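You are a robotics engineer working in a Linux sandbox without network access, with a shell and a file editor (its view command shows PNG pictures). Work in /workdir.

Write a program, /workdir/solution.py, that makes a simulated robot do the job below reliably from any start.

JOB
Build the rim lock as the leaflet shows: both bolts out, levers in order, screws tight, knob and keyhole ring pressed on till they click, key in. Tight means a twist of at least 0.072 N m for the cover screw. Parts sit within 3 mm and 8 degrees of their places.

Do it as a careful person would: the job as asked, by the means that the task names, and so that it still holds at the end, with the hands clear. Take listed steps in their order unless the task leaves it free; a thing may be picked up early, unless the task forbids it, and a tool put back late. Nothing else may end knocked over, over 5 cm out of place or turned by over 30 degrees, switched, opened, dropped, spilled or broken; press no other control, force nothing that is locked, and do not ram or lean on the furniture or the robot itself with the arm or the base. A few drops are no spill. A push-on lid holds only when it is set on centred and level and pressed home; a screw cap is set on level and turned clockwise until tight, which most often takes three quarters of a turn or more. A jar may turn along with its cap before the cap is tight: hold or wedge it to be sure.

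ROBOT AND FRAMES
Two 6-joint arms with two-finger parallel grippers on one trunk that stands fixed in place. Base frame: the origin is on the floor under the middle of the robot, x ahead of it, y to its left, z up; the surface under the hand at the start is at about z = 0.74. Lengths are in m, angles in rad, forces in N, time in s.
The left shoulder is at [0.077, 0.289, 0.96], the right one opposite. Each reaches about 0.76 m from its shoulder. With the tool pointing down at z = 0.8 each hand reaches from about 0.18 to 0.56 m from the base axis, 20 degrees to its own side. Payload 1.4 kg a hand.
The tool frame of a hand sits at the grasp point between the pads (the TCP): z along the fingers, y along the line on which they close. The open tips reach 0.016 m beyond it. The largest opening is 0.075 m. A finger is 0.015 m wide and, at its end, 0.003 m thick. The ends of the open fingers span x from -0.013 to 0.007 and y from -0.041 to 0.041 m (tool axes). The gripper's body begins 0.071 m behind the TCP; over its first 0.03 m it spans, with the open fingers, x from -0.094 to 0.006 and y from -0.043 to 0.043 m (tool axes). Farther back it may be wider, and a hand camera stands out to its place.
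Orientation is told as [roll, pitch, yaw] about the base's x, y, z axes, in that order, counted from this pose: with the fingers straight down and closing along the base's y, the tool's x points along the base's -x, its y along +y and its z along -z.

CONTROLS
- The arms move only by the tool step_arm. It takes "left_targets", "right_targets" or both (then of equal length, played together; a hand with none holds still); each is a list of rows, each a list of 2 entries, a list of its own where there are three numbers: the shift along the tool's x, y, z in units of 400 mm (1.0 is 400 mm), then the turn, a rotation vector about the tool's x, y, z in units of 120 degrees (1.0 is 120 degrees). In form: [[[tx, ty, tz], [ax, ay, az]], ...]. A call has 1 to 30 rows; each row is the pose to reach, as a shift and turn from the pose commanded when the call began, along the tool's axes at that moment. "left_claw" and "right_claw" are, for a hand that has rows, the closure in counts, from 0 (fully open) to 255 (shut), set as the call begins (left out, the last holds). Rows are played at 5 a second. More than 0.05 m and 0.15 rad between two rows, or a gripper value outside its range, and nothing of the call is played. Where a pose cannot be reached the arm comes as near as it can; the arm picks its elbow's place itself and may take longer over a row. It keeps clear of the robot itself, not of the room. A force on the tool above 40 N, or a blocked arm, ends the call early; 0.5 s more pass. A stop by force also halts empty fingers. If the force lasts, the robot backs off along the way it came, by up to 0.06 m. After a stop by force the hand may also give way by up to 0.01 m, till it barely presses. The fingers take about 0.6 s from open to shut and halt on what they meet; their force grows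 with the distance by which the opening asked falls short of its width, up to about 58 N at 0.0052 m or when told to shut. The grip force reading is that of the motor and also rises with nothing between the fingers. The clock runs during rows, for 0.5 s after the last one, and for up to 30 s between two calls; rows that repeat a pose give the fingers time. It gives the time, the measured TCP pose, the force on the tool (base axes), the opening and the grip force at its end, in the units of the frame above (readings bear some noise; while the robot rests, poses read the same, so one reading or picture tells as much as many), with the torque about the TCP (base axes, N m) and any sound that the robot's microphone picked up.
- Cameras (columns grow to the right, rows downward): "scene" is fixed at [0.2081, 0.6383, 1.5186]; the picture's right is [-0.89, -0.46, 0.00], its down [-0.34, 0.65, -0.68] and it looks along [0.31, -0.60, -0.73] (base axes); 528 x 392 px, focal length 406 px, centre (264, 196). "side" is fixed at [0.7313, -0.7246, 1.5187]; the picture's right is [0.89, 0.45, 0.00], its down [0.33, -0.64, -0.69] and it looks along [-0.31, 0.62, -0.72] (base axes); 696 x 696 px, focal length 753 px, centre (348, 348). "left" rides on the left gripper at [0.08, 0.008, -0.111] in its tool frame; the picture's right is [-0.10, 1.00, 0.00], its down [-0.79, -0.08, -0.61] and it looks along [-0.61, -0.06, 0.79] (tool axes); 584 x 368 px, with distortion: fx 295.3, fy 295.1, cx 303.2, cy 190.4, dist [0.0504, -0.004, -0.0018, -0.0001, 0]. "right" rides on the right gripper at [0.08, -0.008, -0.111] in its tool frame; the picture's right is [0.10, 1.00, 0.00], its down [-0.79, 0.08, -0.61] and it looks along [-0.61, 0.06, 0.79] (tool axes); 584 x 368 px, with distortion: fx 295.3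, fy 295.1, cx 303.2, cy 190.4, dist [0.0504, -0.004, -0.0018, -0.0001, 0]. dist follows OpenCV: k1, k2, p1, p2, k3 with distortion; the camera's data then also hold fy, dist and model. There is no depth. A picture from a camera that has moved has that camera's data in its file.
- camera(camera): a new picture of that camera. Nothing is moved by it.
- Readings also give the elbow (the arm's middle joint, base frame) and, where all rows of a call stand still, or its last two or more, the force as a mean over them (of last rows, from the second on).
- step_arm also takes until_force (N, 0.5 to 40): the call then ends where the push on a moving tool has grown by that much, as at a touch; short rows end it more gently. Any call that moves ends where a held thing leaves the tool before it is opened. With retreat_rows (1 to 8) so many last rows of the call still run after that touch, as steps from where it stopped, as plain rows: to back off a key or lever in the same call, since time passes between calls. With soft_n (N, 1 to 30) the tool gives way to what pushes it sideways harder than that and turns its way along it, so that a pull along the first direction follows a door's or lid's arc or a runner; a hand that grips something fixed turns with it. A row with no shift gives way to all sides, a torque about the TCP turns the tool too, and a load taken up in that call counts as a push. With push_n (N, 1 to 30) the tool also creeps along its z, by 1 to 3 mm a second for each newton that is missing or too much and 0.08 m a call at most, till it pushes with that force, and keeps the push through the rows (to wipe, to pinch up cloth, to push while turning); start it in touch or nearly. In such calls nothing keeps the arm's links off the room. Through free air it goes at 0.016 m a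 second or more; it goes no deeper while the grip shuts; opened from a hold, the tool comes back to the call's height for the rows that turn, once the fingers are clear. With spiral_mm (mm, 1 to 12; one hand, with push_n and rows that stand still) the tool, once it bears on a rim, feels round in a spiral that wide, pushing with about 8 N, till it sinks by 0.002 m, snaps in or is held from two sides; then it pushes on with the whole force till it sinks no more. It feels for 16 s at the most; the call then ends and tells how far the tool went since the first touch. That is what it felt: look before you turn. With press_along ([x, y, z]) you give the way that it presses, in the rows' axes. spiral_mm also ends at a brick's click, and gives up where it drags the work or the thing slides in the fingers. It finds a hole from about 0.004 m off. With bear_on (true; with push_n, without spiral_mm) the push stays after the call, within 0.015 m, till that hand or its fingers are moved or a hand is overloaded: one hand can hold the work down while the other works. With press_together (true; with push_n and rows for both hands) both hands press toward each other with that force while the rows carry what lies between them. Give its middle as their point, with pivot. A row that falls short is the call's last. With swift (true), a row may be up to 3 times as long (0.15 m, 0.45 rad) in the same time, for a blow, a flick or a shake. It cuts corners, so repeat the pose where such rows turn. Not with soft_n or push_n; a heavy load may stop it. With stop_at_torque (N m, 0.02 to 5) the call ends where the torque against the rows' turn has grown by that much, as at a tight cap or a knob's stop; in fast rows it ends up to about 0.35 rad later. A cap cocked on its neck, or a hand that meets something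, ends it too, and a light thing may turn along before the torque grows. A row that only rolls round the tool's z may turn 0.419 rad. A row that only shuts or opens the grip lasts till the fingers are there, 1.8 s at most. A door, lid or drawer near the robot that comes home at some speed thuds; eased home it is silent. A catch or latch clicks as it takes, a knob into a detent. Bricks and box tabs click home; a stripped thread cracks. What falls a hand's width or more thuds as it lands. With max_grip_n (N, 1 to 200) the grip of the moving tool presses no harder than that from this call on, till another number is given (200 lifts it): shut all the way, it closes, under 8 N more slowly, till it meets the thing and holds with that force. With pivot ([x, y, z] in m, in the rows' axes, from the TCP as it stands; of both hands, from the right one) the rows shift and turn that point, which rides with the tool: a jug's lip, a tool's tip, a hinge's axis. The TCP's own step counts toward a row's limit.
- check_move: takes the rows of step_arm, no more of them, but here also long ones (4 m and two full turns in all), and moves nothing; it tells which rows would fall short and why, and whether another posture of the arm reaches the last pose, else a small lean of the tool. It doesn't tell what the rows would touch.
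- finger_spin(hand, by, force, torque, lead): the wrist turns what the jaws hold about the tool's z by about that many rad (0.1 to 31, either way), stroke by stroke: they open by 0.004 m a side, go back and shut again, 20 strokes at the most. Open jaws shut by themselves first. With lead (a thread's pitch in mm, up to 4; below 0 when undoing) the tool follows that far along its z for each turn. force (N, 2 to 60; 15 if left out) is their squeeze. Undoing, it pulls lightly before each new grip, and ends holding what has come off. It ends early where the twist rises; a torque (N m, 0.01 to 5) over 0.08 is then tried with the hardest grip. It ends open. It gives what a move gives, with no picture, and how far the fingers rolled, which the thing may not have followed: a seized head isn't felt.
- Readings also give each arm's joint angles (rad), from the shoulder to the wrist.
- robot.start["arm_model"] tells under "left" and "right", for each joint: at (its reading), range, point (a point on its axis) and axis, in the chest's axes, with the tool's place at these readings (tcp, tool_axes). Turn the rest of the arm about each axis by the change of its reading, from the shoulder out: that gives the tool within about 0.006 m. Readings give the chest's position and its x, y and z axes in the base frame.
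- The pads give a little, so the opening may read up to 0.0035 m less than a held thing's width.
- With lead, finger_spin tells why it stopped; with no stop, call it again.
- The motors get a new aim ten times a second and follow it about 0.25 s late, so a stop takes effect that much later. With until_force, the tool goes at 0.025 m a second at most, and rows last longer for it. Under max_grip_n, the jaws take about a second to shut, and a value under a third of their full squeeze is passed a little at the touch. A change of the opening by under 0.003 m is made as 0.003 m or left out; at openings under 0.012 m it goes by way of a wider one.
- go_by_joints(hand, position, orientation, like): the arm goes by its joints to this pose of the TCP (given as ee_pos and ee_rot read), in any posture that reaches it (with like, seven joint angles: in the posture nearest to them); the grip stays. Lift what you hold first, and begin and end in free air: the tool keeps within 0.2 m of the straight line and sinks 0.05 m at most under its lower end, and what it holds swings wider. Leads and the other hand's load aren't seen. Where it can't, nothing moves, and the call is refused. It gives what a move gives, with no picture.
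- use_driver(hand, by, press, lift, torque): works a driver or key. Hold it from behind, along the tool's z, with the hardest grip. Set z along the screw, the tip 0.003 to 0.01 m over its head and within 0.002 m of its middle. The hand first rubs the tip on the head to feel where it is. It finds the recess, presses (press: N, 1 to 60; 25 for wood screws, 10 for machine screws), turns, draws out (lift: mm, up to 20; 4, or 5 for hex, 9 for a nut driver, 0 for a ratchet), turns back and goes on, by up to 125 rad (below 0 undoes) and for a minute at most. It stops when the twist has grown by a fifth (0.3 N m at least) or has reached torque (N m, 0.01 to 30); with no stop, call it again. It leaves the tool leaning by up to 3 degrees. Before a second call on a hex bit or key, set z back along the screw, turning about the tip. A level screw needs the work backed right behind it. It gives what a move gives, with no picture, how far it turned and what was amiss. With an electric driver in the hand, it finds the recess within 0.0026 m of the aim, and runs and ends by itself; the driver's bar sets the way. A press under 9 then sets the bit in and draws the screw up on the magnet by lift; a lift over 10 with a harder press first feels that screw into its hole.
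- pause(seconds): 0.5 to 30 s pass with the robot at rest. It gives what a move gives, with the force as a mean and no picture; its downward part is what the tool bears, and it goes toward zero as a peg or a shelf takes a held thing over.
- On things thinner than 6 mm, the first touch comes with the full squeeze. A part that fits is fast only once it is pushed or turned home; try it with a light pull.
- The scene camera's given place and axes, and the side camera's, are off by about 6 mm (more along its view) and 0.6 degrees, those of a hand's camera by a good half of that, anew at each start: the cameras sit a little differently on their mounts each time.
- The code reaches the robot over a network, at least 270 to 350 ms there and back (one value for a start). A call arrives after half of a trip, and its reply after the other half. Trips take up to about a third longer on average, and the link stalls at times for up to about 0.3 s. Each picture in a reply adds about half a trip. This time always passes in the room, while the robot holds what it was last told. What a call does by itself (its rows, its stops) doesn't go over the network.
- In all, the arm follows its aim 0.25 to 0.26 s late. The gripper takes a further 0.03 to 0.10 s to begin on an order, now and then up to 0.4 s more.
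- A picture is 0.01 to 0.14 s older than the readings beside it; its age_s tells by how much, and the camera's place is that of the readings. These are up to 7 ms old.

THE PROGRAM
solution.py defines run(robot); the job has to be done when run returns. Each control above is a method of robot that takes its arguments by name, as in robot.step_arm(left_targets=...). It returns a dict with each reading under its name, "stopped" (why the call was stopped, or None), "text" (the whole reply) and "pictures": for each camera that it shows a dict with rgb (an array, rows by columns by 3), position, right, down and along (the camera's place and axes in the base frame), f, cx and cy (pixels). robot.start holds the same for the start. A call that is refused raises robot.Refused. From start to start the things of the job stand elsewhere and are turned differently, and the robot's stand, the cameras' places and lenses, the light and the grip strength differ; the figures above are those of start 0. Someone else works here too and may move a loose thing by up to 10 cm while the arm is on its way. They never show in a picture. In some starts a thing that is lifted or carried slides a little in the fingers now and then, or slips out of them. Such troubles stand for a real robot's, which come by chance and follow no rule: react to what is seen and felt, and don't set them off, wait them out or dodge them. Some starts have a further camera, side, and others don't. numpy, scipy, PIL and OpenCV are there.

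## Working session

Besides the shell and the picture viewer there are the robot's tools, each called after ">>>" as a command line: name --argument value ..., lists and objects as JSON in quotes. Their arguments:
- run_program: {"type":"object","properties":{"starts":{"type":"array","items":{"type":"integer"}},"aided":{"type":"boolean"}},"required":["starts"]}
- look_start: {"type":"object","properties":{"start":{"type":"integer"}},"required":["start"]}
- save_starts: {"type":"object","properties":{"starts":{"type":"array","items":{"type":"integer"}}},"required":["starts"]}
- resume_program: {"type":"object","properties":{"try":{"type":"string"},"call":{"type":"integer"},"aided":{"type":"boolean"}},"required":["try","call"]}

Start 0 reads:
time: 0.0
left_ee_pos: [0.3132, 0.1121, 0.9645]
left_ee_rot: [-0.005, 0.004, -0.003]
left_wrist_force: [0.4, 0.2, 1.2]
left_ft_torque: [-0.02, 0.0, -0.03]
left_opening: 0.075
left_finger_force: 0.0
left_joint angles: [0.562, 0.307, 0.0, 1.531, 1.304, 1.566, 0.559]
left_elbow: [0.144, 0.247, 1.212]
right_ee_pos: [0.3396, -0.2012, 0.9642]
right_ee_rot: [0.002, 0.002, -0.003]
right_wrist_force: [-0.2, -0.5, 0.2]
right_ft_torque: [-0.02, 0.0, -0.02]
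right_opening: 0.075
right_finger_force: 0.0
right_joint angles: [0.295, 0.255, 0.0, 1.599, 1.288, 1.567, 0.297]
right_elbow: [0.1431, -0.2751, 1.215]
chest position: [0.0, -0.0, 0.9601]
chest axes: [[1.0, 0.0, 0.0], [0.0, 1.0, 0.0], [0.0, 0.0, 1.0]]
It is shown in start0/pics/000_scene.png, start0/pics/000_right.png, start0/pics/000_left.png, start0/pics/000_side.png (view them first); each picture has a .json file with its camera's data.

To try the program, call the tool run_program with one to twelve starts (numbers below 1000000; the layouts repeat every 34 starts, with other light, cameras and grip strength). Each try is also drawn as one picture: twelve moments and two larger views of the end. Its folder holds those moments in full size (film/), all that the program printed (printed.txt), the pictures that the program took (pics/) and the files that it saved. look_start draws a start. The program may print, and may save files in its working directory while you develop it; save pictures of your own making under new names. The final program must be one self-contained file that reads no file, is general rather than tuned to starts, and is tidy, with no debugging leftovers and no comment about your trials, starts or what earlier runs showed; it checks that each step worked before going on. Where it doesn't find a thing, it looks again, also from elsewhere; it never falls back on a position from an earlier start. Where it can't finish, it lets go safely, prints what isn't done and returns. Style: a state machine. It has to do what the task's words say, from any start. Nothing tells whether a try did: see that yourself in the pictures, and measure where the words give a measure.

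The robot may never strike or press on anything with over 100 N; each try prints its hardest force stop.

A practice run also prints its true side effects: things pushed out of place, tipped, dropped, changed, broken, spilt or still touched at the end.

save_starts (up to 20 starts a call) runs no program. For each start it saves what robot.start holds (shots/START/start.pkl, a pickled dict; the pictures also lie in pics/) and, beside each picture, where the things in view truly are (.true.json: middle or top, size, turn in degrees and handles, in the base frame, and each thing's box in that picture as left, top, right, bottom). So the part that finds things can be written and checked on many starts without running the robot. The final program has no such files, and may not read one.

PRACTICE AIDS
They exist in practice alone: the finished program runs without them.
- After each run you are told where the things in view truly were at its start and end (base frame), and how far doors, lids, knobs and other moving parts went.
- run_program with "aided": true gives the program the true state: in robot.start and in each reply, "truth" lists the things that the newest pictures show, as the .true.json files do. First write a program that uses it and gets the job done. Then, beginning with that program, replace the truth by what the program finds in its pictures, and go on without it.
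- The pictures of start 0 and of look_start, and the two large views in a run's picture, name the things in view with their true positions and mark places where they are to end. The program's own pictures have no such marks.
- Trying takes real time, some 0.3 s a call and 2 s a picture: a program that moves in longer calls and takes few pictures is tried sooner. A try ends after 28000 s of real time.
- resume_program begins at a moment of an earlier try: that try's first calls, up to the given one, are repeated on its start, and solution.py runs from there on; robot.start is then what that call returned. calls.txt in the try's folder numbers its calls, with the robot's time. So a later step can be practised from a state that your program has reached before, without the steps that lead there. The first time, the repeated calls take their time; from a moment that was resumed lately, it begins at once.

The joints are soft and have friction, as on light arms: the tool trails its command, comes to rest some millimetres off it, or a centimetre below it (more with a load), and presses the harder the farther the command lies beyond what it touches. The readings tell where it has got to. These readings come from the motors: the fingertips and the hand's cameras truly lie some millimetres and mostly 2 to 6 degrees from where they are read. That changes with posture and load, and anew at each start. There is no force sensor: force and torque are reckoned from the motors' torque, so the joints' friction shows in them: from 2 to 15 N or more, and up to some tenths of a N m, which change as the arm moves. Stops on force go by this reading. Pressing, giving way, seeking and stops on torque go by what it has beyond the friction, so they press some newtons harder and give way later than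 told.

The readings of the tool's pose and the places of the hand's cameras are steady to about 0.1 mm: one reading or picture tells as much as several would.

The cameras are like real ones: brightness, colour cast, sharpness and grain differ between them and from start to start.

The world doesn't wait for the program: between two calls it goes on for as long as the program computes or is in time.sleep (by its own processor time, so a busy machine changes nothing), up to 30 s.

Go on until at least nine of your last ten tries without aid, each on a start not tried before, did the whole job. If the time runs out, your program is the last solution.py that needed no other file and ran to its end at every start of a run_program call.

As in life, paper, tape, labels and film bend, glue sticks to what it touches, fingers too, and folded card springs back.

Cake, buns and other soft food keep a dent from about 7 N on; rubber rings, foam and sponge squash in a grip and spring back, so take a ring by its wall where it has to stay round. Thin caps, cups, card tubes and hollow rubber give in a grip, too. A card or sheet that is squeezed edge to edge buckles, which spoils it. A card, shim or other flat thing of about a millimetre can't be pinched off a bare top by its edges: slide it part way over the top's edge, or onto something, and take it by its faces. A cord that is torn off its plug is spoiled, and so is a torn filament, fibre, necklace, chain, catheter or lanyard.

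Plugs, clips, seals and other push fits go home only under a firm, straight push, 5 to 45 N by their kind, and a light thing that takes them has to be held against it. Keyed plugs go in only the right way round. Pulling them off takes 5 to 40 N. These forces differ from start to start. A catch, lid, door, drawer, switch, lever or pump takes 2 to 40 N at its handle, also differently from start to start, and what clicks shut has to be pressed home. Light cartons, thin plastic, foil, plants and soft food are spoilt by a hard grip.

```bash
cd /workdir; ls -laR . | head -60; nproc; free -g; python3 -V; pip list 2>/dev/null | head -60
```

```text
.:
total 16
drwxr-xr-x  4 agent agent 4096 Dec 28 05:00 .
drwxr-xr-x 22 root  root  4096 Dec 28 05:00 ..
drwxr-xr-x  2 agent agent 4096 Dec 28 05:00 pics
drwxr-xr-x  3 agent agent 4096 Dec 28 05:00 start0

./pics:
total 8
drwxr-xr-x 2 agent agent 4096 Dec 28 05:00 .
drwxr-xr-x 4 agent agent 4096 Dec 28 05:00 ..

./start0:
total 12
drwxr-xr-x 3 agent agent 4096 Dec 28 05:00 .
drwxr-xr-x 4 agent agent 4096 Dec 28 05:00 ..
drwxr-xr-x 2 agent agent 4096 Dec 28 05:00 pics

./start0/pics:
total 1580
drwxr-xr-x 2 agent agent   4096 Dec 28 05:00 .
drwxr-xr-x 3 agent agent   4096 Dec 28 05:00 ..
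-rw-r--r-- 1 agent agent    277 Jan  1  1970 000_left.json
-rw-r--r-- 1 agent agent 329585 Jan  1  1970 000_left.png
-rw-r--r-- 1 agent agent    276 Jan  1  1970 000_right.json
-rw-r--r-- 1 agent agent 278614 Jan  1  1970 000_right.png
-rw-r--r-- 1 agent agent    199 Jan  1  1970 000_scene.json
-rw-r--r-- 1 agent agent 302724 Jan  1  1970 000_scene.png
-rw-r--r-- 1 agent agent    197 Jan  1  1970 000_side.json
-rw-r--r-- 1 agent agent 672027 Jan  1  1970 000_side.png
2
               total        used        free      shared  buff/cache   available
Mem:               3           0           3           0           0           3
Swap:              0           0           0
Python 3.13.15
```

View /workdir/start0/pics/000_scene.png

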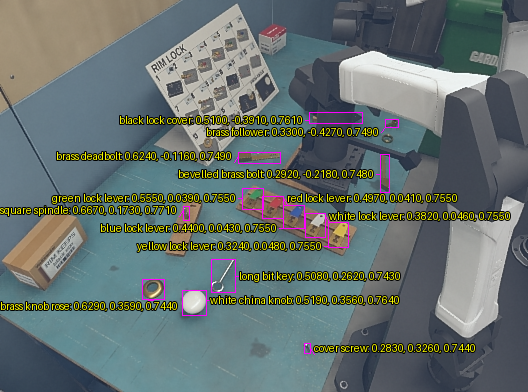

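View /workdir/start0/pics/000_side.png

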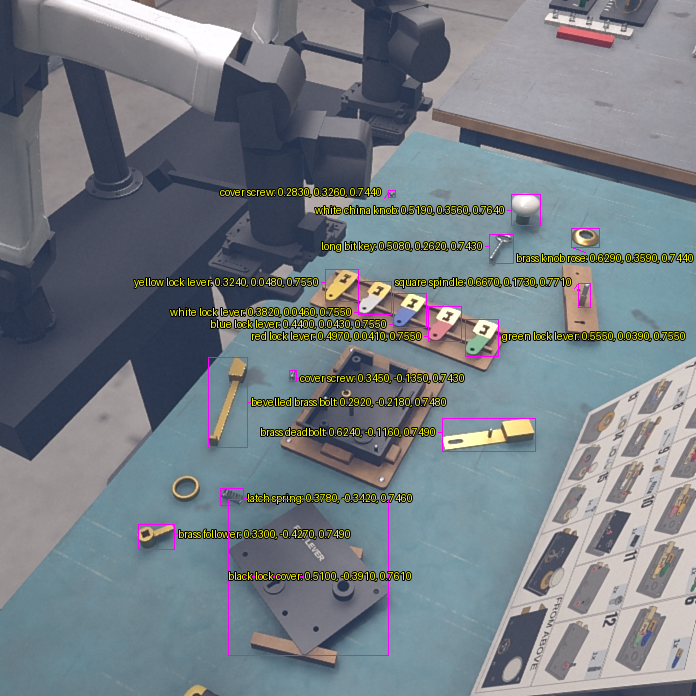

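View /workdir/start0/pics/000_left.png

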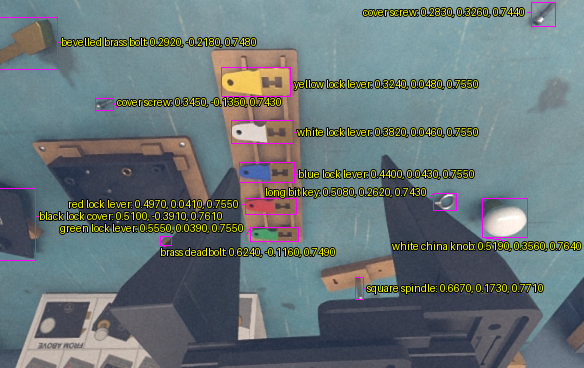

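View /workdir/start0/pics/000_right.png

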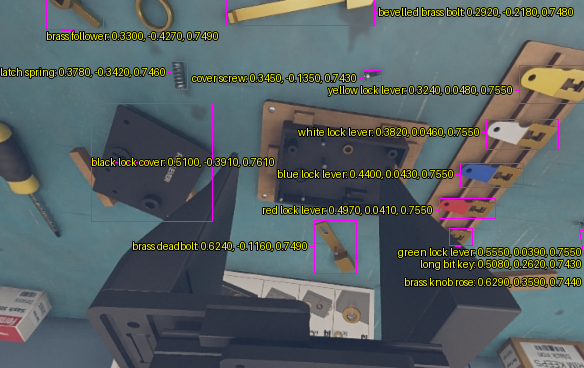

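>>> save_starts --starts '[0,1,2,3,4,5,6,7,8,9,10,11,12,13,14,15,16,17,18,19]'

```text
shots/0: start.pkl, pics/000_scene.true.json, pics/000_right.true.json, pics/000_left.true.json, pics/000_side.true.json
shots/1: start.pkl, pics/000_scene.true.json, pics/000_right.true.json, pics/000_left.true.json, pics/000_side.true.json
shots/2: start.pkl, pics/000_scene.true.json, pics/000_right.true.json, pics/000_left.true.json, pics/000_side.true.json
shots/3: start.pkl, pics/000_scene.true.json, pics/000_right.true.json, pics/000_left.true.json, pics/000_side.true.json
shots/4: start.pkl, pics/000_scene.true.json, pics/000_right.true.json, pics/000_left.true.json, pics/000_side.true.json
shots/5: start.pkl, pics/000_scene.true.json, pics/000_right.true.json, pics/000_left.true.json, pics/000_side.true.json
shots/6: start.pkl, pics/000_scene.true.json, pics/000_right.true.json, pics/000_left.true.json, pics/000_side.true.json
shots/7: start.pkl, pics/000_scene.true.json, pics/000_right.true.json, pics/000_left.true.json, pics/000_side.true.json
shots/8: start.pkl, pics/000_scene.true.json, pics/000_right.true.json, pics/000_left.true.json, pics/000_side.true.json
shots/9: start.pkl, pics/000_scene.true.json, pics/000_right.true.json, pics/000_left.true.json, pics/000_side.true.json
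shots/10: start.pkl, pics/000_scene.true.json, pics/000_right.true.json, pics/000_left.true.json, pics/000_side.true.json
shots/11: start.pkl, pics/000_scene.true.json, pics/000_right.true.json, pics/000_left.true.json, pics/000_side.true.json
shots/12: start.pkl, pics/000_scene.true.json, pics/000_right.true.json, pics/000_left.true.json, pics/000_side.true.json
shots/13: start.pkl, pics/000_scene.true.json, pics/000_right.true.json, pics/000_left.true.json, pics/000_side.true.json
shots/14: start.pkl, pics/000_scene.true.json, pics/000_right.true.json, pics/000_left.true.json, pics/000_side.true.json
shots/15: start.pkl, pics/000_scene.true.json, pics/000_right.true.json, pics/000_left.true.json, pics/000_side.true.json
shots/16: start.pkl, pics/000_scene.true.json, pics/000_right.true.json, pics/000_left.true.json, pics/000_side.true.json
shots/17: start.pkl, pics/000_scene.true.json, pics/000_right.true.json, pics/000_left.true.json, pics/000_side.true.json
shots/18: start.pkl, pics/000_scene.true.json, pics/000_right.true.json, pics/000_left.true.json, pics/000_side.true.json
shots/19: start.pkl, pics/000_scene.true.json, pics/000_right.true.json, pics/000_left.true.json, pics/000_side.true.json
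```

```bash
cd /workdir; cat start0/pics/*.json; python3 -c "
import numpy, scipy, cv2, PIL; print(numpy.__version__, scipy.__version__, cv2.__version__, PIL.__version__)"; python3 -c "import matplotlib" ; python3 -c "import mujoco"; which gcc g++ cc; df -h /workdir
```

```text
{"position": [0.2331, 0.1217, 1.0754], "right": [0.1005, 0.9949, -0.0032], "down": [0.79, -0.0779, 0.6081], "along": [0.6048, -0.0637, -0.7938], "f": 295.3, "cx": 303.2, "cy": 190.4, "fy": 295.1, "dist": [0.0504, -0.004, -0.0018, -0.0001, 0], "model": "radial", "age_s": 0.048}{"position": [0.2596, -0.209, 1.0751], "right": [-0.0946, 0.9955, 0.0045], "down": [0.7898, 0.0722, 0.6092], "along": [0.6061, 0.0612, -0.793], "f": 295.3, "cx": 303.2, "cy": 190.4, "fy": 295.1, "dist": [0.0504, -0.004, -0.0018, -0.0001, 0], "model": "radial", "age_s": 0.046}{"position": [0.2081, 0.6383, 1.5186], "right": [-0.8883, -0.4593, 0.0], "down": [-0.3374, 0.6526, -0.6785], "along": [0.3116, -0.6027, -0.7346], "f": 405.5, "cx": 264.0, "cy": 196.0, "age_s": 0.027}{"position": [0.7313, -0.7246, 1.5187], "right": [0.8916, 0.4528, 0.0], "down": [0.3265, -0.6429, -0.6929], "along": [-0.3137, 0.6178, -0.721], "f": 753.0, "cx": 348.0, "cy": 348.0, "age_s": 0.052}2.3.5 1.16.1 4.12.0 12.3.0
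Filesystem      Size  Used Avail Use% Mounted on
/dev/vda        252G  1.5G   80G   2% /Traceback (most recent call last):
  File "<string>", line 1, in <module>
    import matplotlib
ModuleNotFoundError: No module named 'matplotlib'
which: no gcc in (/usr/local/sbin:/usr/local/bin:/usr/sbin:/usr/bin:/sbin:/bin)
which: no g++ in (/usr/local/sbin:/usr/local/bin:/usr/sbin:/usr/bin:/sbin:/bin)
which: no cc in (/usr/local/sbin:/usr/local/bin:/usr/sbin:/usr/bin:/sbin:/bin)
```

```bash
cd /workdir; ls shots/0 shots/0/pics; python3 -c "
import pickle, json
s=pickle.load(open('shots/0/start.pkl','rb'))
for k,v in s.items():
    if k=='pictures':
        for c,p in v.items(): print(c,{a:(b.shape if hasattr(b,'shape') else b) for a,b in p.items()})
    else: print(k,repr(v)[:2500])
for t in json.load(open('shots/0/pics/000_side.true.json')): print(t)
"; cat shots/0/pics/000_side.true.json | head -c 600
```

```text
shots/0:
pics
start.pkl

shots/0/pics:
000_left.json
000_left.png
000_left.true.json
000_right.json
000_right.png
000_right.true.json
000_scene.json
000_scene.png
000_scene.true.json
000_side.json
000_side.png
000_side.true.json
stopped None
text 'time: 0.0\nleft_ee_pos: [0.3132, 0.1121, 0.9645]\nleft_ee_rot: [-0.005, 0.004, -0.003]\nleft_wrist_force: [0.4, 0.2, 1.2]\nleft_ft_torque: [-0.02, 0.0, -0.03]\nleft_opening: 0.075\nleft_finger_force: 0.0\nleft_joint angles: [0.562, 0.307, 0.0, 1.531, 1.304, 1.566, 0.559]\nleft_elbow: [0.144, 0.247, 1.212]\nright_ee_pos: [0.3396, -0.2012, 0.9642]\nright_ee_rot: [0.002, 0.002, -0.003]\nright_wrist_force: [-0.2, -0.5, 0.2]\nright_ft_torque: [-0.02, 0.0, -0.02]\nright_opening: 0.075\nright_finger_force: 0.0\nright_joint angles: [0.295, 0.255, 0.0, 1.599, 1.288, 1.567, 0.297]\nright_elbow: [0.1431, -0.2751, 1.215]\nchest position: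 [0.0, -0.0, 0.9601]\nchest axes: [[1.0, 0.0, 0.0], [0.0, 1.0, 0.0], [0.0, 0.0, 1.0]]'
time 0.0
left_ee_pos [0.3132, 0.1121, 0.9645]
left_ee_rot [-0.005, 0.004, -0.003]
left_wrist_force [0.4, 0.2, 1.2]
left_ft_torque [-0.02, 0.0, -0.03]
left_opening 0.075
left_finger_force 0.0
left_joint angles [0.562, 0.307, 0.0, 1.531, 1.304, 1.566, 0.559]
left_elbow [0.144, 0.247, 1.212]
right_ee_pos [0.3396, -0.2012, 0.9642]
right_ee_rot [0.002, 0.002, -0.003]
right_wrist_force [-0.2, -0.5, 0.2]
right_ft_torque [-0.02, 0.0, -0.02]
right_opening 0.075
right_finger_force 0.0
right_joint angles [0.295, 0.255, 0.0, 1.599, 1.288, 1.567, 0.297]
right_elbow [0.1431, -0.2751, 1.215]
chest position [0.0, -0.0, 0.9601]
chest axes [[1.0, 0.0, 0.0], [0.0, 1.0, 0.0], [0.0, 0.0, 1.0]]
scene {'position': (3,), 'right': (3,), 'down': (3,), 'along': (3,), 'f': 405.5, 'cx': 264.0, 'cy': 196.0, 'age_s': 0.027, 'rgb': (392, 528, 3)}
right {'position': (3,), 'right': (3,), 'down': (3,), 'along': (3,), 'f': 295.3, 'cx': 303.2, 'cy': 190.4, 'fy': 295.1, 'dist': (5,), 'model': 'radial', 'age_s': 0.046, 'rgb': (368, 584, 3)}
left {'position': (3,), 'right': (3,), 'down': (3,), 'along': (3,), 'f': 295.3, 'cx': 303.2, 'cy': 190.4, 'fy': 295.1, 'dist': (5,), 'model': 'radial', 'age_s': 0.048, 'rgb': (368, 584, 3)}
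side {'position': (3,), 'right': (3,), 'down': (3,), 'along': (3,), 'f': 753.0, 'cx': 348.0, 'cy': 348.0, 'age_s': 0.052, 'rgb': (696, 696, 3)}
arm_model {'left': {'at': [0.5613, 0.30683, 0.0, 1.53118, 1.30446, 1.56504, 0.55833], 'range': [[-2.58309, 3.01942], [-1.53589, 2.05949], [0.0, 0.0], [0.03491, 3.05433], [-1.53589, 1.53589], [0.03491, 3.10669], [-2.05949, 2.05949]], 'point': [[0.06, 0.3, -0.0409], [0.0769, 0.2893, 0.0], [0.0769, 0.2893, 0.0], [0.1444, 0.2469, 0.2517], [0.3579, 0.1127, 0.2449], [0.3913, 0.0917, 0.1708], [0.3577, 0.1126, 0.1356]], 'axis': [[0.0, 0.0, -1.0], [0.5323, 0.8465, 0.0], [0.0, 0.0, 0.0], [0.5323, 0.8465, 0.0], [0.5323, 0.8465, 0.0], [0.8465, -0.5323, -0.0009], [0.0038, 0.0045, 1.0]], 'slides': [False, False, False, False, False, False, False], 'tcp': [0.3132, 0.1121, 0.0047], 'tool_axes': [[-1.0, 0.0031, 0.0038], [0.0031, 1.0, -0.0045], [-0.0038, -0.0045, -1.0]]}, 'right': {'at': [0.29444, 0.25569, 0.0, 1.59925, 1.28823, 1.568, 0.29723], 'range': [[-2.58309, 3.01942], [-1.53589, 2.05949], [0.0, 0.0], [0.03491, 3.05433], [-1.53589, 1.53589], [0.03491, 3.10669], [-2.05949, 2.05949]], 'point': [[0.06, -0.3, -0.0409], [0.0791, -0.2942, 0.0], [0.0791, -0.2942, 0.0], [0.143, -0.2748, 0.2554], [0.3842, -0.2017, 0.2443], [0.4219, -0.1903, 0.1703], [0.384, -0.2016, 0.135]], 'axis': [[0.0, 0.0, 1.0], [-0.2902, 0.957, 0.0], [0.0, 0.0, 0.0], [-0.2902, 0.957, 0.0], [-0.2902, 0.957, 0.0], [-0.957, -0.2902, 0.0016], [-0.0023, 0.0022, -1.0]], 'slides': [False, False, False, False, False, False, False], 'tcp': [0.3397, -0.2012, 0.0041], 'tool_axes': [[-1.0, 0.0028, 0.0024], [0.0028, 1.0, 0.0022], [-0.0023, 0.0022, -1.0]]}}
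time_s
things
{"time_s": 0.0, "things": [{"name": "brass deadbolt", "centre": [0.624, -0.116, 0.749], "size": [0.116, 0.024, 0.019], "yaw": -144.0, "tilt": 0, "foot_top_z": [0.74, 0.759], "box": [442, 418, 535, 451]}, {"name": "red lock lever", "centre": [0.497, 0.041, 0.755], "size": [0.073, 0.028, 0.003], "yaw": -92.0, "tilt": 0, "foot_top_z": [0.754, 0.757], "box": [428, 306, 461, 341]}, {"name": "yellow lock lever", "centre": [0.324, 0.048, 0.755], "size": [0.073, 0.028, 0.003], "yaw": -92.0, "tilt": 0, "foot_top_z": [0.754, 0.757], "box": [325, 269, 358, 301]}, {"name": "green lock lever", "centre": [0
```

>>> save_starts --starts '[20,21,22,23,24,25,26,27,28,29,30,31,32,33]'

```text
shots/20: start.pkl, pics/000_scene.true.json, pics/000_right.true.json, pics/000_left.true.json, pics/000_side.true.json
shots/21: start.pkl, pics/000_scene.true.json, pics/000_right.true.json, pics/000_left.true.json, pics/000_side.true.json
shots/22: start.pkl, pics/000_scene.true.json, pics/000_right.true.json, pics/000_left.true.json, pics/000_side.true.json
shots/23: start.pkl, pics/000_scene.true.json, pics/000_right.true.json, pics/000_left.true.json, pics/000_side.true.json
shots/24: start.pkl, pics/000_scene.true.json, pics/000_right.true.json, pics/000_left.true.json, pics/000_side.true.json
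shots/25: start.pkl, pics/000_scene.true.json, pics/000_right.true.json, pics/000_left.true.json, pics/000_side.true.json
shots/26: start.pkl, pics/000_scene.true.json, pics/000_right.true.json, pics/000_left.true.json, pics/000_side.true.json
shots/27: start.pkl, pics/000_scene.true.json, pics/000_right.true.json, pics/000_left.true.json, pics/000_side.true.json
shots/28: start.pkl, pics/000_scene.true.json, pics/000_right.true.json, pics/000_left.true.json, pics/000_side.true.json
shots/29: start.pkl, pics/000_scene.true.json, pics/000_right.true.json, pics/000_left.true.json, pics/000_side.true.json
shots/30: start.pkl, pics/000_scene.true.json, pics/000_right.true.json, pics/000_left.true.json, pics/000_side.true.json
shots/31: start.pkl, pics/000_scene.true.json, pics/000_right.true.json, pics/000_left.true.json, pics/000_side.true.json
shots/32: start.pkl, pics/000_scene.true.json, pics/000_right.true.json, pics/000_left.true.json, pics/000_side.true.json
shots/33: start.pkl, pics/000_scene.true.json, pics/000_right.true.json, pics/000_left.true.json, pics/000_side.true.json
```

```bash
cd /workdir; mkdir -p tools; cat > tools/truth.py <<'E'
import json,glob,sys,os
def truth(n):
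    T={}
    for f in sorted(glob.glob(f'/workdir/shots/{n}/pics/*.true.json')):
        for t in json.load(open(f))['things']:
            k=(t['name'],tuple(t.get('centre',t.get('top',[]))))
            T.setdefault(k,dict(t,cams=[]))['cams'].append(os.path.basename(f).split('_')[1].split('.')[0])
    return list(T.values())
if __name__=='__main__':
    for n in sys.argv[1:]:
        print('start',n)
        for t in sorted(truth(n),key=lambda t:t['name']):
            print('  ',{k:v for k,v in t.items() if k!='box'})
E
python3 tools/truth.py 0 1; for i in $(seq 0 33); do echo -n "$i:$(ls shots/$i/pics | grep -c side) "; done
```

```text
start 0
   {'name': 'bevelled brass bolt', 'centre': [0.292, -0.218, 0.748], 'size': [0.145, 0.02, 0.016], 'yaw': -72.0, 'tilt': 0, 'foot_top_z': [0.74, 0.756], 'cams': ['left', 'right', 'scene', 'side']}
   {'name': 'black lock cover', 'centre': [0.51, -0.391, 0.761], 'size': [0.15, 0.112, 0.014], 'yaw': -26.0, 'tilt': 0, 'foot_top_z': [0.754, 0.769], 'cams': ['left', 'right', 'scene', 'side']}
   {'name': 'blue lock lever', 'centre': [0.44, 0.043, 0.755], 'size': [0.073, 0.028, 0.003], 'yaw': -92.0, 'tilt': 0, 'foot_top_z': [0.754, 0.757], 'cams': ['left', 'right', 'scene', 'side']}
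   {'name': 'brass deadbolt', 'centre': [0.624, -0.116, 0.749], 'size': [0.116, 0.024, 0.019], 'yaw': -144.0, 'tilt': 0, 'foot_top_z': [0.74, 0.759], 'cams': ['left', 'right', 'scene', 'side']}
   {'name': 'brass follower', 'centre': [0.33, -0.427, 0.749], 'size': [0.018, 0.04, 0.018], 'yaw': -38.0, 'tilt': 0, 'foot_top_z': [0.74, 0.758], 'cams': ['left', 'right', 'scene', 'side']}
   {'name': 'brass knob rose', 'centre': [0.629, 0.359, 0.744], 'size': [0.046, 0.046, 0.008], 'yaw': -6.0, 'tilt': 0, 'foot_top_z': [0.74, 0.748], 'cams': ['left', 'right', 'scene', 'side']}
   {'name': 'cover screw', 'centre': [0.283, 0.326, 0.744], 'size': [0.009, 0.009, 0.018], 'yaw': 142.0, 'tilt': 79, 'foot_top_z': [0.737, 0.75], 'cams': ['left', 'right', 'scene', 'side']}
   {'name': 'cover screw', 'centre': [0.345, -0.135, 0.743], 'size': [0.009, 0.009, 0.018], 'yaw': 165.0, 'tilt': 80, 'foot_top_z': [0.736, 0.751], 'cams': ['left', 'right', 'scene', 'side']}
   {'name': 'green lock lever', 'centre': [0.555, 0.039, 0.755], 'size': [0.073, 0.028, 0.003], 'yaw': -92.0, 'tilt': 0, 'foot_top_z': [0.754, 0.757], 'cams': ['left', 'right', 'scene', 'side']}
   {'name': 'latch spring', 'centre': [0.378, -0.342, 0.746], 'size': [0.027, 0.012, 0.012], 'yaw': 1.0, 'tilt': 0, 'foot_top_z': [0.74, 0.752], 'cams': ['left', 'right', 'scene', 'side']}
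   {'name': 'long bit key', 'centre': [0.508, 0.262, 0.743], 'size': [0.032, 0.014, 0.085], 'yaw': -180.0, 'tilt': 97, 'foot_top_z': [0.731, 0.755], 'cams': ['left', 'right', 'scene', 'side']}
   {'name': 'red lock lever', 'centre': [0.497, 0.041, 0.755], 'size': [0.073, 0.028, 0.003], 'yaw': -92.0, 'tilt': 0, 'foot_top_z': [0.754, 0.757], 'cams': ['left', 'right', 'scene', 'side']}
   {'name': 'square spindle', 'centre': [0.667, 0.173, 0.771], 'size': [0.008, 0.008, 0.054], 'yaw': -72.0, 'tilt': 0, 'foot_top_z': [0.744, 0.798], 'cams': ['left', 'right', 'scene', 'side']}
   {'name': 'white china knob', 'centre': [0.519, 0.356, 0.764], 'size': [0.049, 0.049, 0.048], 'yaw': -110.0, 'tilt': 0, 'foot_top_z': [0.74, 0.788], 'cams': ['left', 'right', 'scene', 'side']}
   {'name': 'white lock lever', 'centre': [0.382, 0.046, 0.755], 'size': [0.073, 0.028, 0.003], 'yaw': -92.0, 'tilt': 0, 'foot_top_z': [0.754, 0.757], 'cams': ['left', 'right', 'scene', 'side']}
   {'name': 'yellow lock lever', 'centre': [0.324, 0.048, 0.755], 'size': [0.073, 0.028, 0.003], 'yaw': -92.0, 'tilt': 0, 'foot_top_z': [0.754, 0.757], 'cams': ['left', 'right', 'scene', 'side']}
start 1
   {'name': 'bevelled brass bolt', 'centre': [0.332, -0.354, 0.748], 'size': [0.145, 0.02, 0.016], 'yaw': 124.0, 'tilt': 0, 'foot_top_z': [0.74, 0.756], 'cams': ['left', 'right', 'scene', 'side']}
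   {'name': 'black lock cover', 'centre': [0.509, -0.34, 0.761], 'size': [0.15, 0.112, 0.014], 'yaw': 120.0, 'tilt': 0, 'foot_top_z': [0.754, 0.769], 'cams': ['left', 'right', 'scene', 'side']}
   {'name': 'blue lock lever', 'centre': [0.504, 0.1, 0.755], 'size': [0.073, 0.028, 0.003], 'yaw': -90.0, 'tilt': 0, 'foot_top_z': [0.754, 0.757], 'cams': ['left', 'right', 'scene', 'side']}
   {'name': 'brass deadbolt', 'centre': [0.278, -0.04, 0.749], 'size': [0.116, 0.024, 0.019], 'yaw': -103.0, 'tilt': 0, 'foot_top_z': [0.74, 0.759], 'cams': ['left', 'right', 'scene', 'side']}
   {'name': 'brass follower', 'centre': [0.282, -0.243, 0.749], 'size': [0.018, 0.04, 0.018], 'yaw': -103.0, 'tilt': 0, 'foot_top_z': [0.74, 0.758], 'cams': ['left', 'right', 'scene', 'side']}
   {'name': 'brass knob rose', 'centre': [0.29, 0.127, 0.744], 'size': [0.046, 0.046, 0.008], 'yaw': -21.0, 'tilt': 0, 'foot_top_z': [0.74, 0.748], 'cams': ['left', 'right', 'scene', 'side']}
   {'name': 'cover screw', 'centre': [0.666, -0.105, 0.744], 'size': [0.009, 0.009, 0.018], 'yaw': -72.0, 'tilt': 79, 'foot_top_z': [0.737, 0.75], 'cams': ['left', 'right', 'scene', 'side']}
   {'name': 'cover screw', 'centre': [0.618, 0.269, 0.744], 'size': [0.009, 0.009, 0.018], 'yaw': 100.0, 'tilt': 79, 'foot_top_z': [0.737, 0.75], 'cams': ['left', 'right', 'scene', 'side']}
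   {'name': 'green lock lever', 'centre': [0.62, 0.1, 0.755], 'size': [0.073, 0.028, 0.003], 'yaw': -90.0, 'tilt': 0, 'foot_top_z': [0.754, 0.757], 'cams': ['left', 'right', 'scene', 'side']}
   {'name': 'latch spring', 'centre': [0.624, -0.333, 0.746], 'size': [0.027, 0.012, 0.012], 'yaw': -140.0, 'tilt': 0, 'foot_top_z': [0.74, 0.752], 'cams': ['left', 'right', 'scene', 'side']}
   {'name': 'long bit key', 'centre': [0.584, 0.009, 0.743], 'size': [0.032, 0.014, 0.085], 'yaw': -172.0, 'tilt': 97, 'foot_top_z': [0.731, 0.755], 'cams': ['left', 'right', 'scene', 'side']}
   {'name': 'red lock lever', 'centre': [0.562, 0.1, 0.755], 'size': [0.073, 0.028, 0.003], 'yaw': -90.0, 'tilt': 0, 'foot_top_z': [0.754, 0.757], 'cams': ['left', 'right', 'scene', 'side']}
   {'name': 'square spindle', 'centre': [0.56, 0.225, 0.771], 'size': [0.008, 0.008, 0.054], 'yaw': -90.0, 'tilt': 0, 'foot_top_z': [0.744, 0.798], 'cams': ['left', 'right', 'scene', 'side']}
   {'name': 'white china knob', 'centre': [0.456, 0.336, 0.764], 'size': [0.049, 0.049, 0.048], 'yaw': 130.0, 'tilt': 0, 'foot_top_z': [0.74, 0.788], 'cams': ['left', 'right', 'scene', 'side']}
   {'name': 'white lock lever', 'centre': [0.446, 0.1, 0.755], 'size': [0.073, 0.028, 0.003], 'yaw': -90.0, 'tilt': 0, 'foot_top_z': [0.754, 0.757], 'cams': ['left', 'right', 'scene', 'side']}
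   {'name': 'yellow lock lever', 'centre': [0.388, 0.101, 0.755], 'size': [0.073, 0.028, 0.003], 'yaw': -90.0, 'tilt': 0, 'foot_top_z': [0.754, 0.757], 'cams': ['left', 'right', 'scene', 'side']}
0:3 1:3 2:3 3:3 4:3 5:3 6:3 7:3 8:3 9:3 10:3 11:3 12:3 13:3 14:3 15:3 16:3 17:3 18:3 19:3 20:3 21:3 22:3 23:3 24:3 25:3 26:3 27:3 28:3 29:3 30:3 31:3 32:3 33:3 
```

```bash
cd /workdir; python3 -c "
from PIL import Image
a=Image.open('shots/0/pics/000_side.png'); a.crop((180,240,560,680)).resize((1140,1320),Image.LANCZOS).save('/tmp/a.png')
b=Image.open('shots/0/pics/000_scene.png'); b.crop((130,0,300,160)).resize((1020,960),Image.LANCZOS).save('/tmp/b.png')
"
```

```text
(no output)
```

View /tmp/a.png

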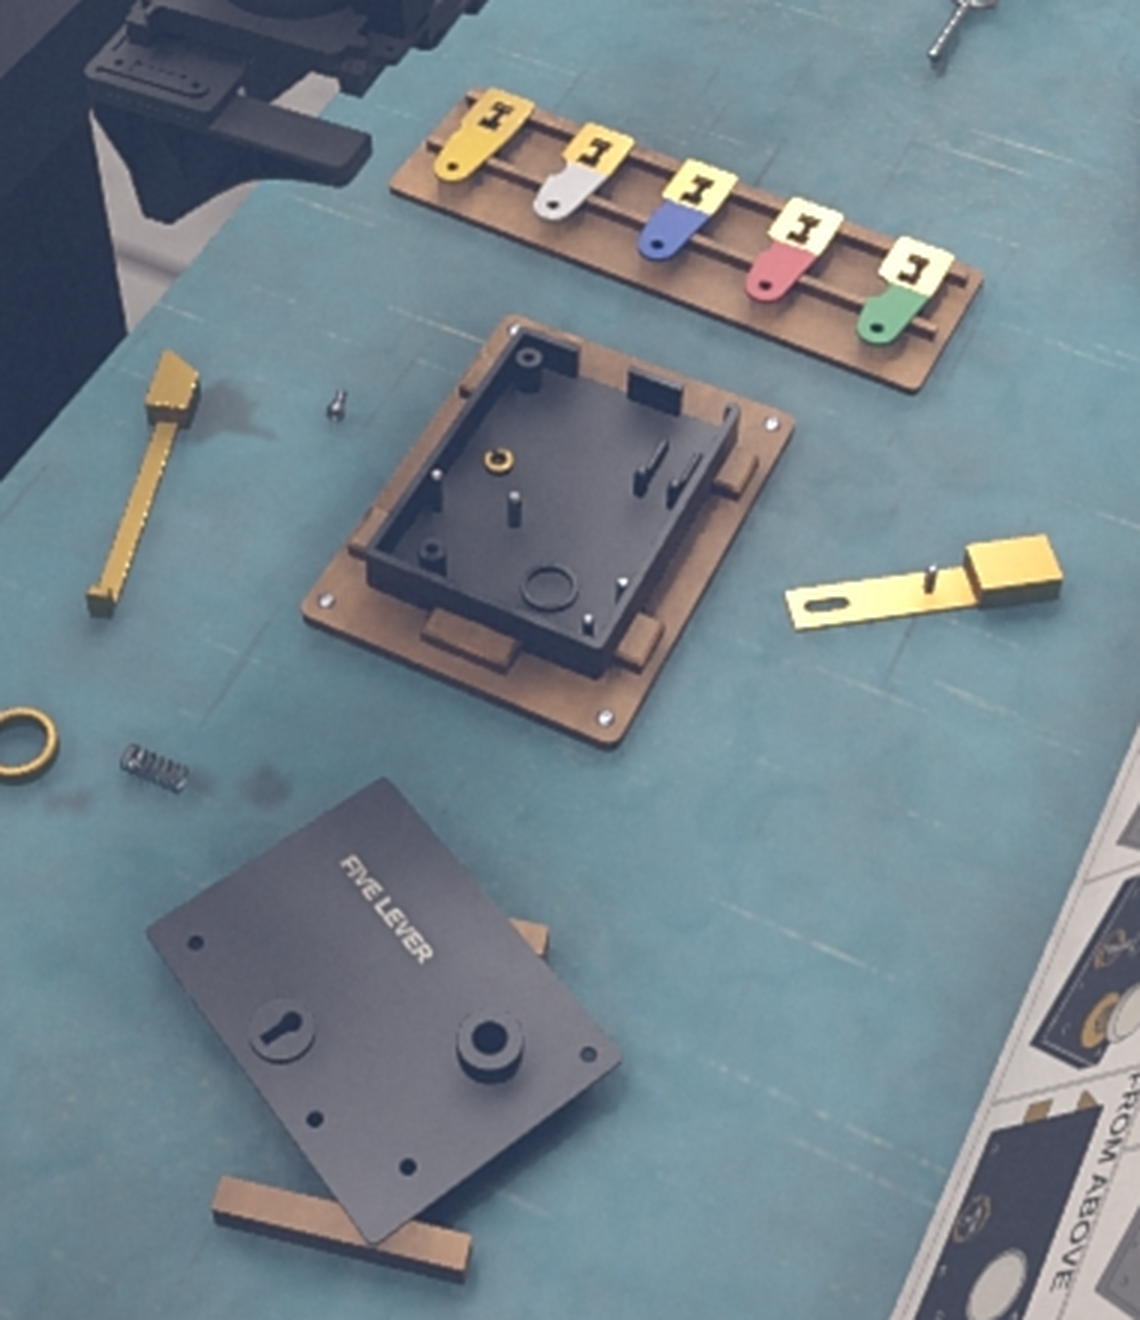

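View /tmp/b.png

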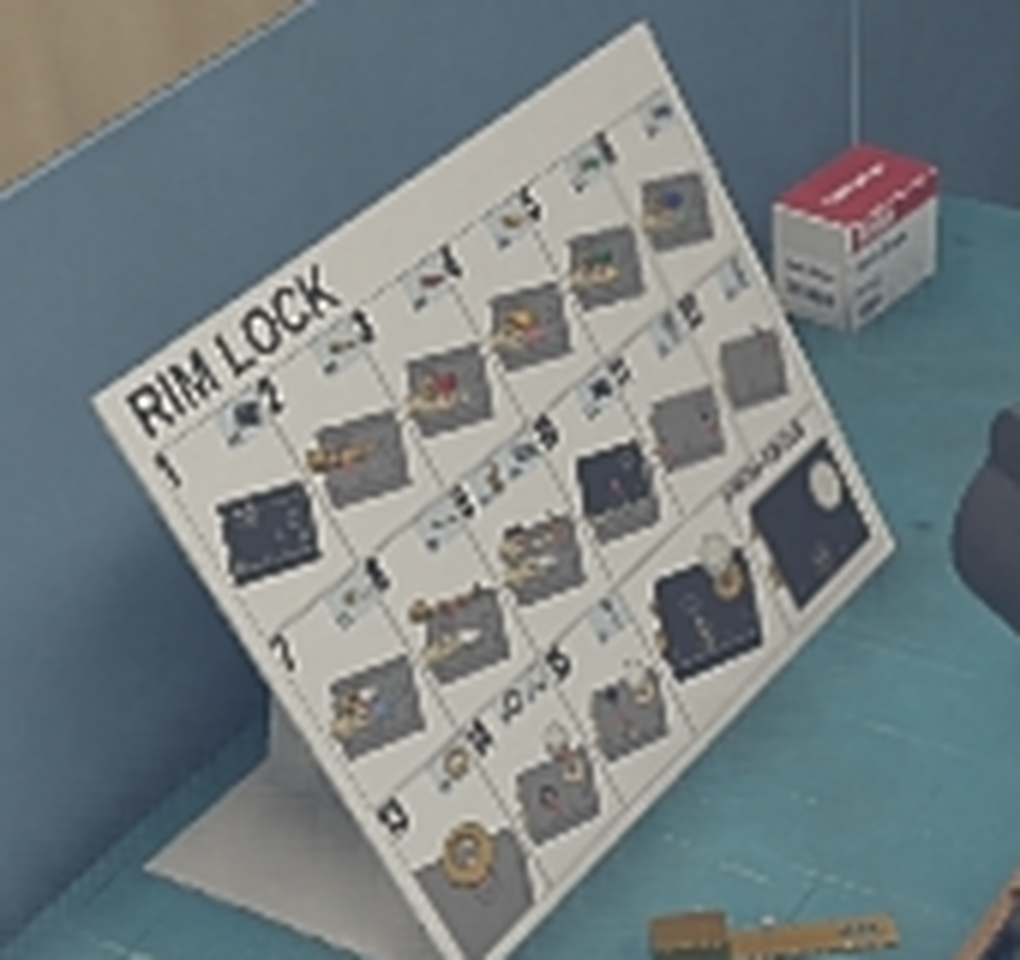

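```bash
cd /workdir; cat > solution.py <<'E'
import numpy as np, time, pickle
from scipy.spatial.transform import Rotation as Rot
R0=np.diag([-1.,1,-1])
def rot(rpy): return Rot.from_euler('xyz',rpy).as_matrix()@R0
def run(robot):
    s=robot.start
    print([k for k in s]); print(s.get('truth'))
    print([a for a in dir(robot) if not a.startswith('_')])
    t=time.time()
    r=robot.step_arm(right_targets=[[[0,0,-0.05],[0,0,0]]])
    print(time.time()-t, r['text'], list(r), list(r['pictures']))
    t=time.time()
    r=robot.camera(camera='right')
    print(time.time()-t, r['text'], list(r), list(r['pictures']))
    t=time.time()
    r=robot.pause(seconds=0.5)
    print(time.time()-t, r['text'], list(r), list(r['pictures']))
    r=robot.check_move(right_targets=[[[-0.5,0,0],[0,0.3,0]],[[-1.5,0,0],[0,0.3,0]]])
    print(r)
    for pos,o in [([0.5,-0.2,0.93],[0,-0.3,0]),([0.6,-0.2,0.93],[0,-0.3,0])]:
        try:
            r=robot.go_by_joints(hand='right',position=pos,orientation=o)
            print(r['text'])
            r=robot.camera(camera='right')
        except robot.Refused as e: print(e)
E
```

```text
(no output)
```

>>> run_program --starts '[0]' --aided true

```text
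start 0: the program ran to its end; ended at 5 s after 7 calls; force stops 0; side effects: none; picture: runs/003_start0/film.png
truly, at the start (base frame, m): brass deadbolt middle [0.624, -0.116, 0.749], turned -144.0 degrees; red lock lever middle [0.497, 0.041, 0.755], turned -92.0 degrees; yellow lock lever middle [0.324, 0.048, 0.755], turned -92.0 degrees; green lock lever middle [0.555, 0.039, 0.755], turned -92.0 degrees; blue lock lever middle [0.44, 0.043, 0.755], turned -92.0 degrees; white lock lever middle [0.382, 0.046, 0.755], turned -92.0 degrees; bevelled brass bolt middle [0.292, -0.218, 0.748], turned -72.0 degrees; latch spring middle [0.378, -0.342, 0.746], turned 1.0 degrees; brass follower middle [0.33, -0.427, 0.749], turned -38.0 degrees; black lock cover middle [0.51, -0.391, 0.761], turned -26.0 degrees; square spindle middle [0.667, 0.173, 0.771], turned -72.0 degrees; brass knob rose middle [0.629, 0.359, 0.744], turned -6.0 degrees; long bit key middle [0.508, 0.262, 0.743], turned -180.0 degrees; cover screw middle [0.283, 0.326, 0.744], turned 142.0 degrees; cover screw middle [0.345, -0.135, 0.743], turned 165.0 degrees; white china knob middle [0.519, 0.356, 0.764], turned -110.0 degrees
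truly, at the end (base frame, m): brass deadbolt middle [0.624, -0.116, 0.749], turned -144.0 degrees; red lock lever middle [0.497, 0.041, 0.755], turned -92.0 degrees; yellow lock lever middle [0.324, 0.048, 0.755], turned -92.0 degrees; green lock lever middle [0.555, 0.039, 0.755], turned -92.0 degrees; blue lock lever middle [0.44, 0.043, 0.755], turned -92.0 degrees; white lock lever middle [0.382, 0.046, 0.755], turned -92.0 degrees; bevelled brass bolt middle [0.292, -0.218, 0.748], turned -72.0 degrees; latch spring middle [0.378, -0.342, 0.746], turned 1.0 degrees; brass follower middle [0.33, -0.427, 0.749], turned -38.0 degrees; black lock cover middle [0.51, -0.391, 0.761], turned -26.0 degrees; square spindle middle [0.667, 0.173, 0.771], turned -72.0 degrees; brass knob rose middle [0.629, 0.359, 0.744], turned -6.0 degrees; long bit key middle [0.508, 0.262, 0.743], turned -180.0 degrees; cover screw middle [0.283, 0.326, 0.744], turned 142.0 degrees; cover screw middle [0.345, -0.135, 0.743], turned 165.0 degrees; white china knob middle [0.519, 0.356, 0.764], turned -110.0 degrees
ck lever', 'centre': [0.44, 0.043, 0.755], 'size': [0.073, 0.028, 0.003], 'yaw': -92.0, 'tilt': 0, 'foot_top_z': [0.754, 0.757]}, {'name': 'white lock lever', 'centre': [0.382, 0.046, 0.755], 'size': [0.073, 0.028, 0.003], 'yaw': -92.0, 'tilt': 0, 'foot_top_z': [0.754, 0.757]}, {'name': 'bevelled brass bolt', 'centre': [0.292, -0.218, 0.748], 'size': [0.145, 0.02, 0.016], 'yaw': -72.0, 'tilt': 0, 'foot_top_z': [0.74, 0.756]}, {'name': 'latch spring', 'centre': [0.378, -0.342, 0.746], 'size': [0.027, 0.012, 0.012], 'yaw': 1.0, 'tilt': 0, 'foot_top_z': [0.74, 0.752]}, {'name': 'brass follower', 'centre': [0.33, -0.427, 0.749], 'size': [0.018, 0.04, 0.018], 'yaw': -38.0, 'tilt':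 0, 'foot_top_z': [0.74, 0.758]}, {'name': 'black lock cover', 'centre': [0.51, -0.391, 0.761], 'size': [0.15, 0.112, 0.014], 'yaw': -26.0, 'tilt': 0, 'foot_top_z': [0.754, 0.769]}, {'name': 'square spindle', 'centre': [0.667, 0.173, 0.771], 'size': [0.008, 0.008, 0.054], 'yaw': -72.0, 'tilt': 0, 'foot_top_z': [0.744, 0.798]}, {'name': 'brass knob rose', 'centre': [0.629, 0.359, 0.744], 'size': [0.046, 0.046, 0.008], 'yaw': -6.0, 'tilt': 0, 'foot_top_z': [0.74, 0.748]}, {'name': 'long bit key', 'centre': [0.508, 0.262, 0.743], 'size': [0.032, 0.014, 0.085], 'yaw': -180.0, 'tilt': 97, 'foot_top_z': [0.731, 0.755]}, {'name': 'cover screw', 'centre': [0.283, 0.326, 0.744], 'size': [0.009, 0.009, 0.018], 'yaw': 142.0, 'tilt': 79, 'foot_top_z': [0.737, 0.75]}, {'name': 'cover screw', 'centre': [0.345, -0.135, 0.743], 'size': [0.009, 0.009, 0.018], 'yaw': 165.0, 'tilt': 80, 'foot_top_z': [0.736, 0.751]}, {'name': 'white china knob', 'centre': [0.519, 0.356, 0.764], 'size': [0.049, 0.049, 0.048], 'yaw': -110.0, 'tilt': 0, 'foot_top_z': [0.74, 0.788]}], 'pictures': {}}
time: 4.2
left_ee_pos: [0.3132, 0.1121, 0.9645]
left_ee_rot: [-0.005, 0.004, -0.003]
left_wrist_force: [0.0, 0.5, 0.3]
left_ft_torque: [0.01, 0.01, 0.02]
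left_opening: 0.075
left_finger_force: 0.1
left_joint angles: [0.562, 0.307, 0.0, 1.531, 1.304, 1.566, 0.559]
left_elbow: [0.144, 0.247, 1.212]
right_ee_pos: [0.4996, -0.1994, 0.9305]
right_ee_rot: [0.005, -0.297, 0.002]
right_wrist_force: [-3.9, -1.9, -0.2]
right_ft_torque: [0.05, -0.02, -0.01]
right_opening: 0.075
right_finger_force: 0.2
right_joint angles: [0.227, 0.607, 0.0, 1.218, 1.025, 1.632, 0.215]
right_elbow: [0.226, -0.262, 1.1768]
chest position: [0.0, -0.0, 0.9601]
chest axes: [[1.0, 0.0, 0.0], [0.0, 1.0, 0.0], [0.0, 0.0, 1.0]]
it found no way there; nothing moved
```

```bash
cd /workdir; ls -R runs | head -60; cat runs/003_start0/calls.txt | cut -c1-300; grep -v "^left_\|^chest\|^right_j\|^right_elb" runs/003_start0/printed.txt | cut -c1-700
```

```text
runs:
003_start0

runs/003_start0:
calls.txt
film
film.png
pics
printed.txt
solution.py

runs/003_start0/film:
00_0s.png
01_0s.png
02_0s.png
03_5s.png
04_5s.png
05_5s.png
06_5s.png
07_5s.png
08_5s.png
09_5s.png
10_5s.png
11_5s.png

runs/003_start0/pics:
000_left.json
000_left.png
000_right.json
000_right.png
000_scene.json
000_scene.png
000_side.json
000_side.png
002_right.json
002_right.png
006_right.json
006_right.png
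1 0.9 s step_arm
2 1.2 s camera
3 2.6 s pause
4 3.0 s check_move
5 4.2 s go_by_joints
6 4.5 s camera
['stopped', 'text', 'time', 'left_ee_pos', 'left_ee_rot', 'left_wrist_force', 'left_ft_torque', 'left_opening', 'left_finger_force', 'left_joint angles', 'left_elbow', 'right_ee_pos', 'right_ee_rot', 'right_wrist_force', 'right_ft_torque', 'right_opening', 'right_finger_force', 'right_joint angles', 'right_elbow', 'chest position', 'chest axes', 'truth', 'pictures', 'arm_model']
[{'name': 'brass deadbolt', 'centre': [0.624, -0.116, 0.749], 'size': [0.116, 0.024, 0.019], 'yaw': -144.0, 'tilt': 0, 'foot_top_z': [0.74, 0.759]}, {'name': 'red lock lever', 'centre': [0.497, 0.041, 0.755], 'size': [0.073, 0.028, 0.003], 'yaw': -92.0, 'tilt': 0, 'foot_top_z': [0.754, 0.757]}, {'name': 'yellow lock lever', 'centre': [0.324, 0.048, 0.755], 'size': [0.073, 0.028, 0.003], 'yaw': -92.0, 'tilt': 0, 'foot_top_z': [0.754, 0.757]}, {'name': 'green lock lever', 'centre': [0.555, 0.039, 0.755], 'size': [0.073, 0.028, 0.003], 'yaw': -92.0, 'tilt': 0, 'foot_top_z': [0.754, 0.757]}, {'name': 'blue lock lever', 'centre': [0.44, 0.043, 0.755], 'size': [0.073, 0.028, 0.003], 'yaw': -92.0, 
['Refused', 'start']
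0.7628240585327148 time: 0.9
right_ee_pos: [0.3396, -0.2012, 0.9844]
right_ee_rot: [0.002, 0.004, -0.003]
right_wrist_force: [-0.9, -0.3, 0.0]
right_ft_torque: [0.04, -0.01, 0.01]
right_opening: 0.075
right_finger_force: 0.1
right joints allow a turn about the tool's z of: [1.745, -2.443]
0.9065370559692383 taken ['stopped', 'text', 'taken', 'truth', 'pictures'] ['right']
1.183992862701416 time: 2.6
right_ee_pos: [0.3397, -0.2013, 0.9844]
right_ee_rot: [0.002, 0.004, -0.003]
right_wrist_force: [-0.7, -0.4, -0.3]
right_mean force: [-0.28, -0.45, -0.22]
right_ft_torque: [0.02, 0.02, 0.0]
right_opening: 0.075
right_finger_force: 0.0
{'stopped': None, 'text': 'right hand would fall short: row 1, 2 (row 1: joint 4 at its end (1 is at the shoulder); short by 0.167 m and 0.524 rad; no clear posture reaches the last pose from here)', 'right hand would fall short': 'row 1, 2 (row 1: joint 4 at its end (1 is at the shoulder); short by 0.167 m and 0.524 rad; no clear posture reaches the last pose from here)', 'truth': [{'name': 'brass deadbolt', 'centre': [0.624, -0.116, 0.749], 'size': [0.116, 0.024, 0.019], 'yaw': -144.0, 'tilt': 0, 'foot_top_z': [0.74, 0.759]}, {'name': 'red lock lever', 'centre': [0.497, 0.041, 0.755], 'size': [0.073, 0.028, 0.003], 'yaw': -92.0, 'tilt': 0, 'foot_top_z': [0.754, 0.757]}, {'name': 'yellow lo
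time: 4.2
right_ee_pos: [0.4996, -0.1994, 0.9305]
right_ee_rot: [0.005, -0.297, 0.002]
right_wrist_force: [-3.9, -1.9, -0.2]
right_ft_torque: [0.05, -0.02, -0.01]
right_opening: 0.075
right_finger_force: 0.2
it found no way there; nothing moved
```

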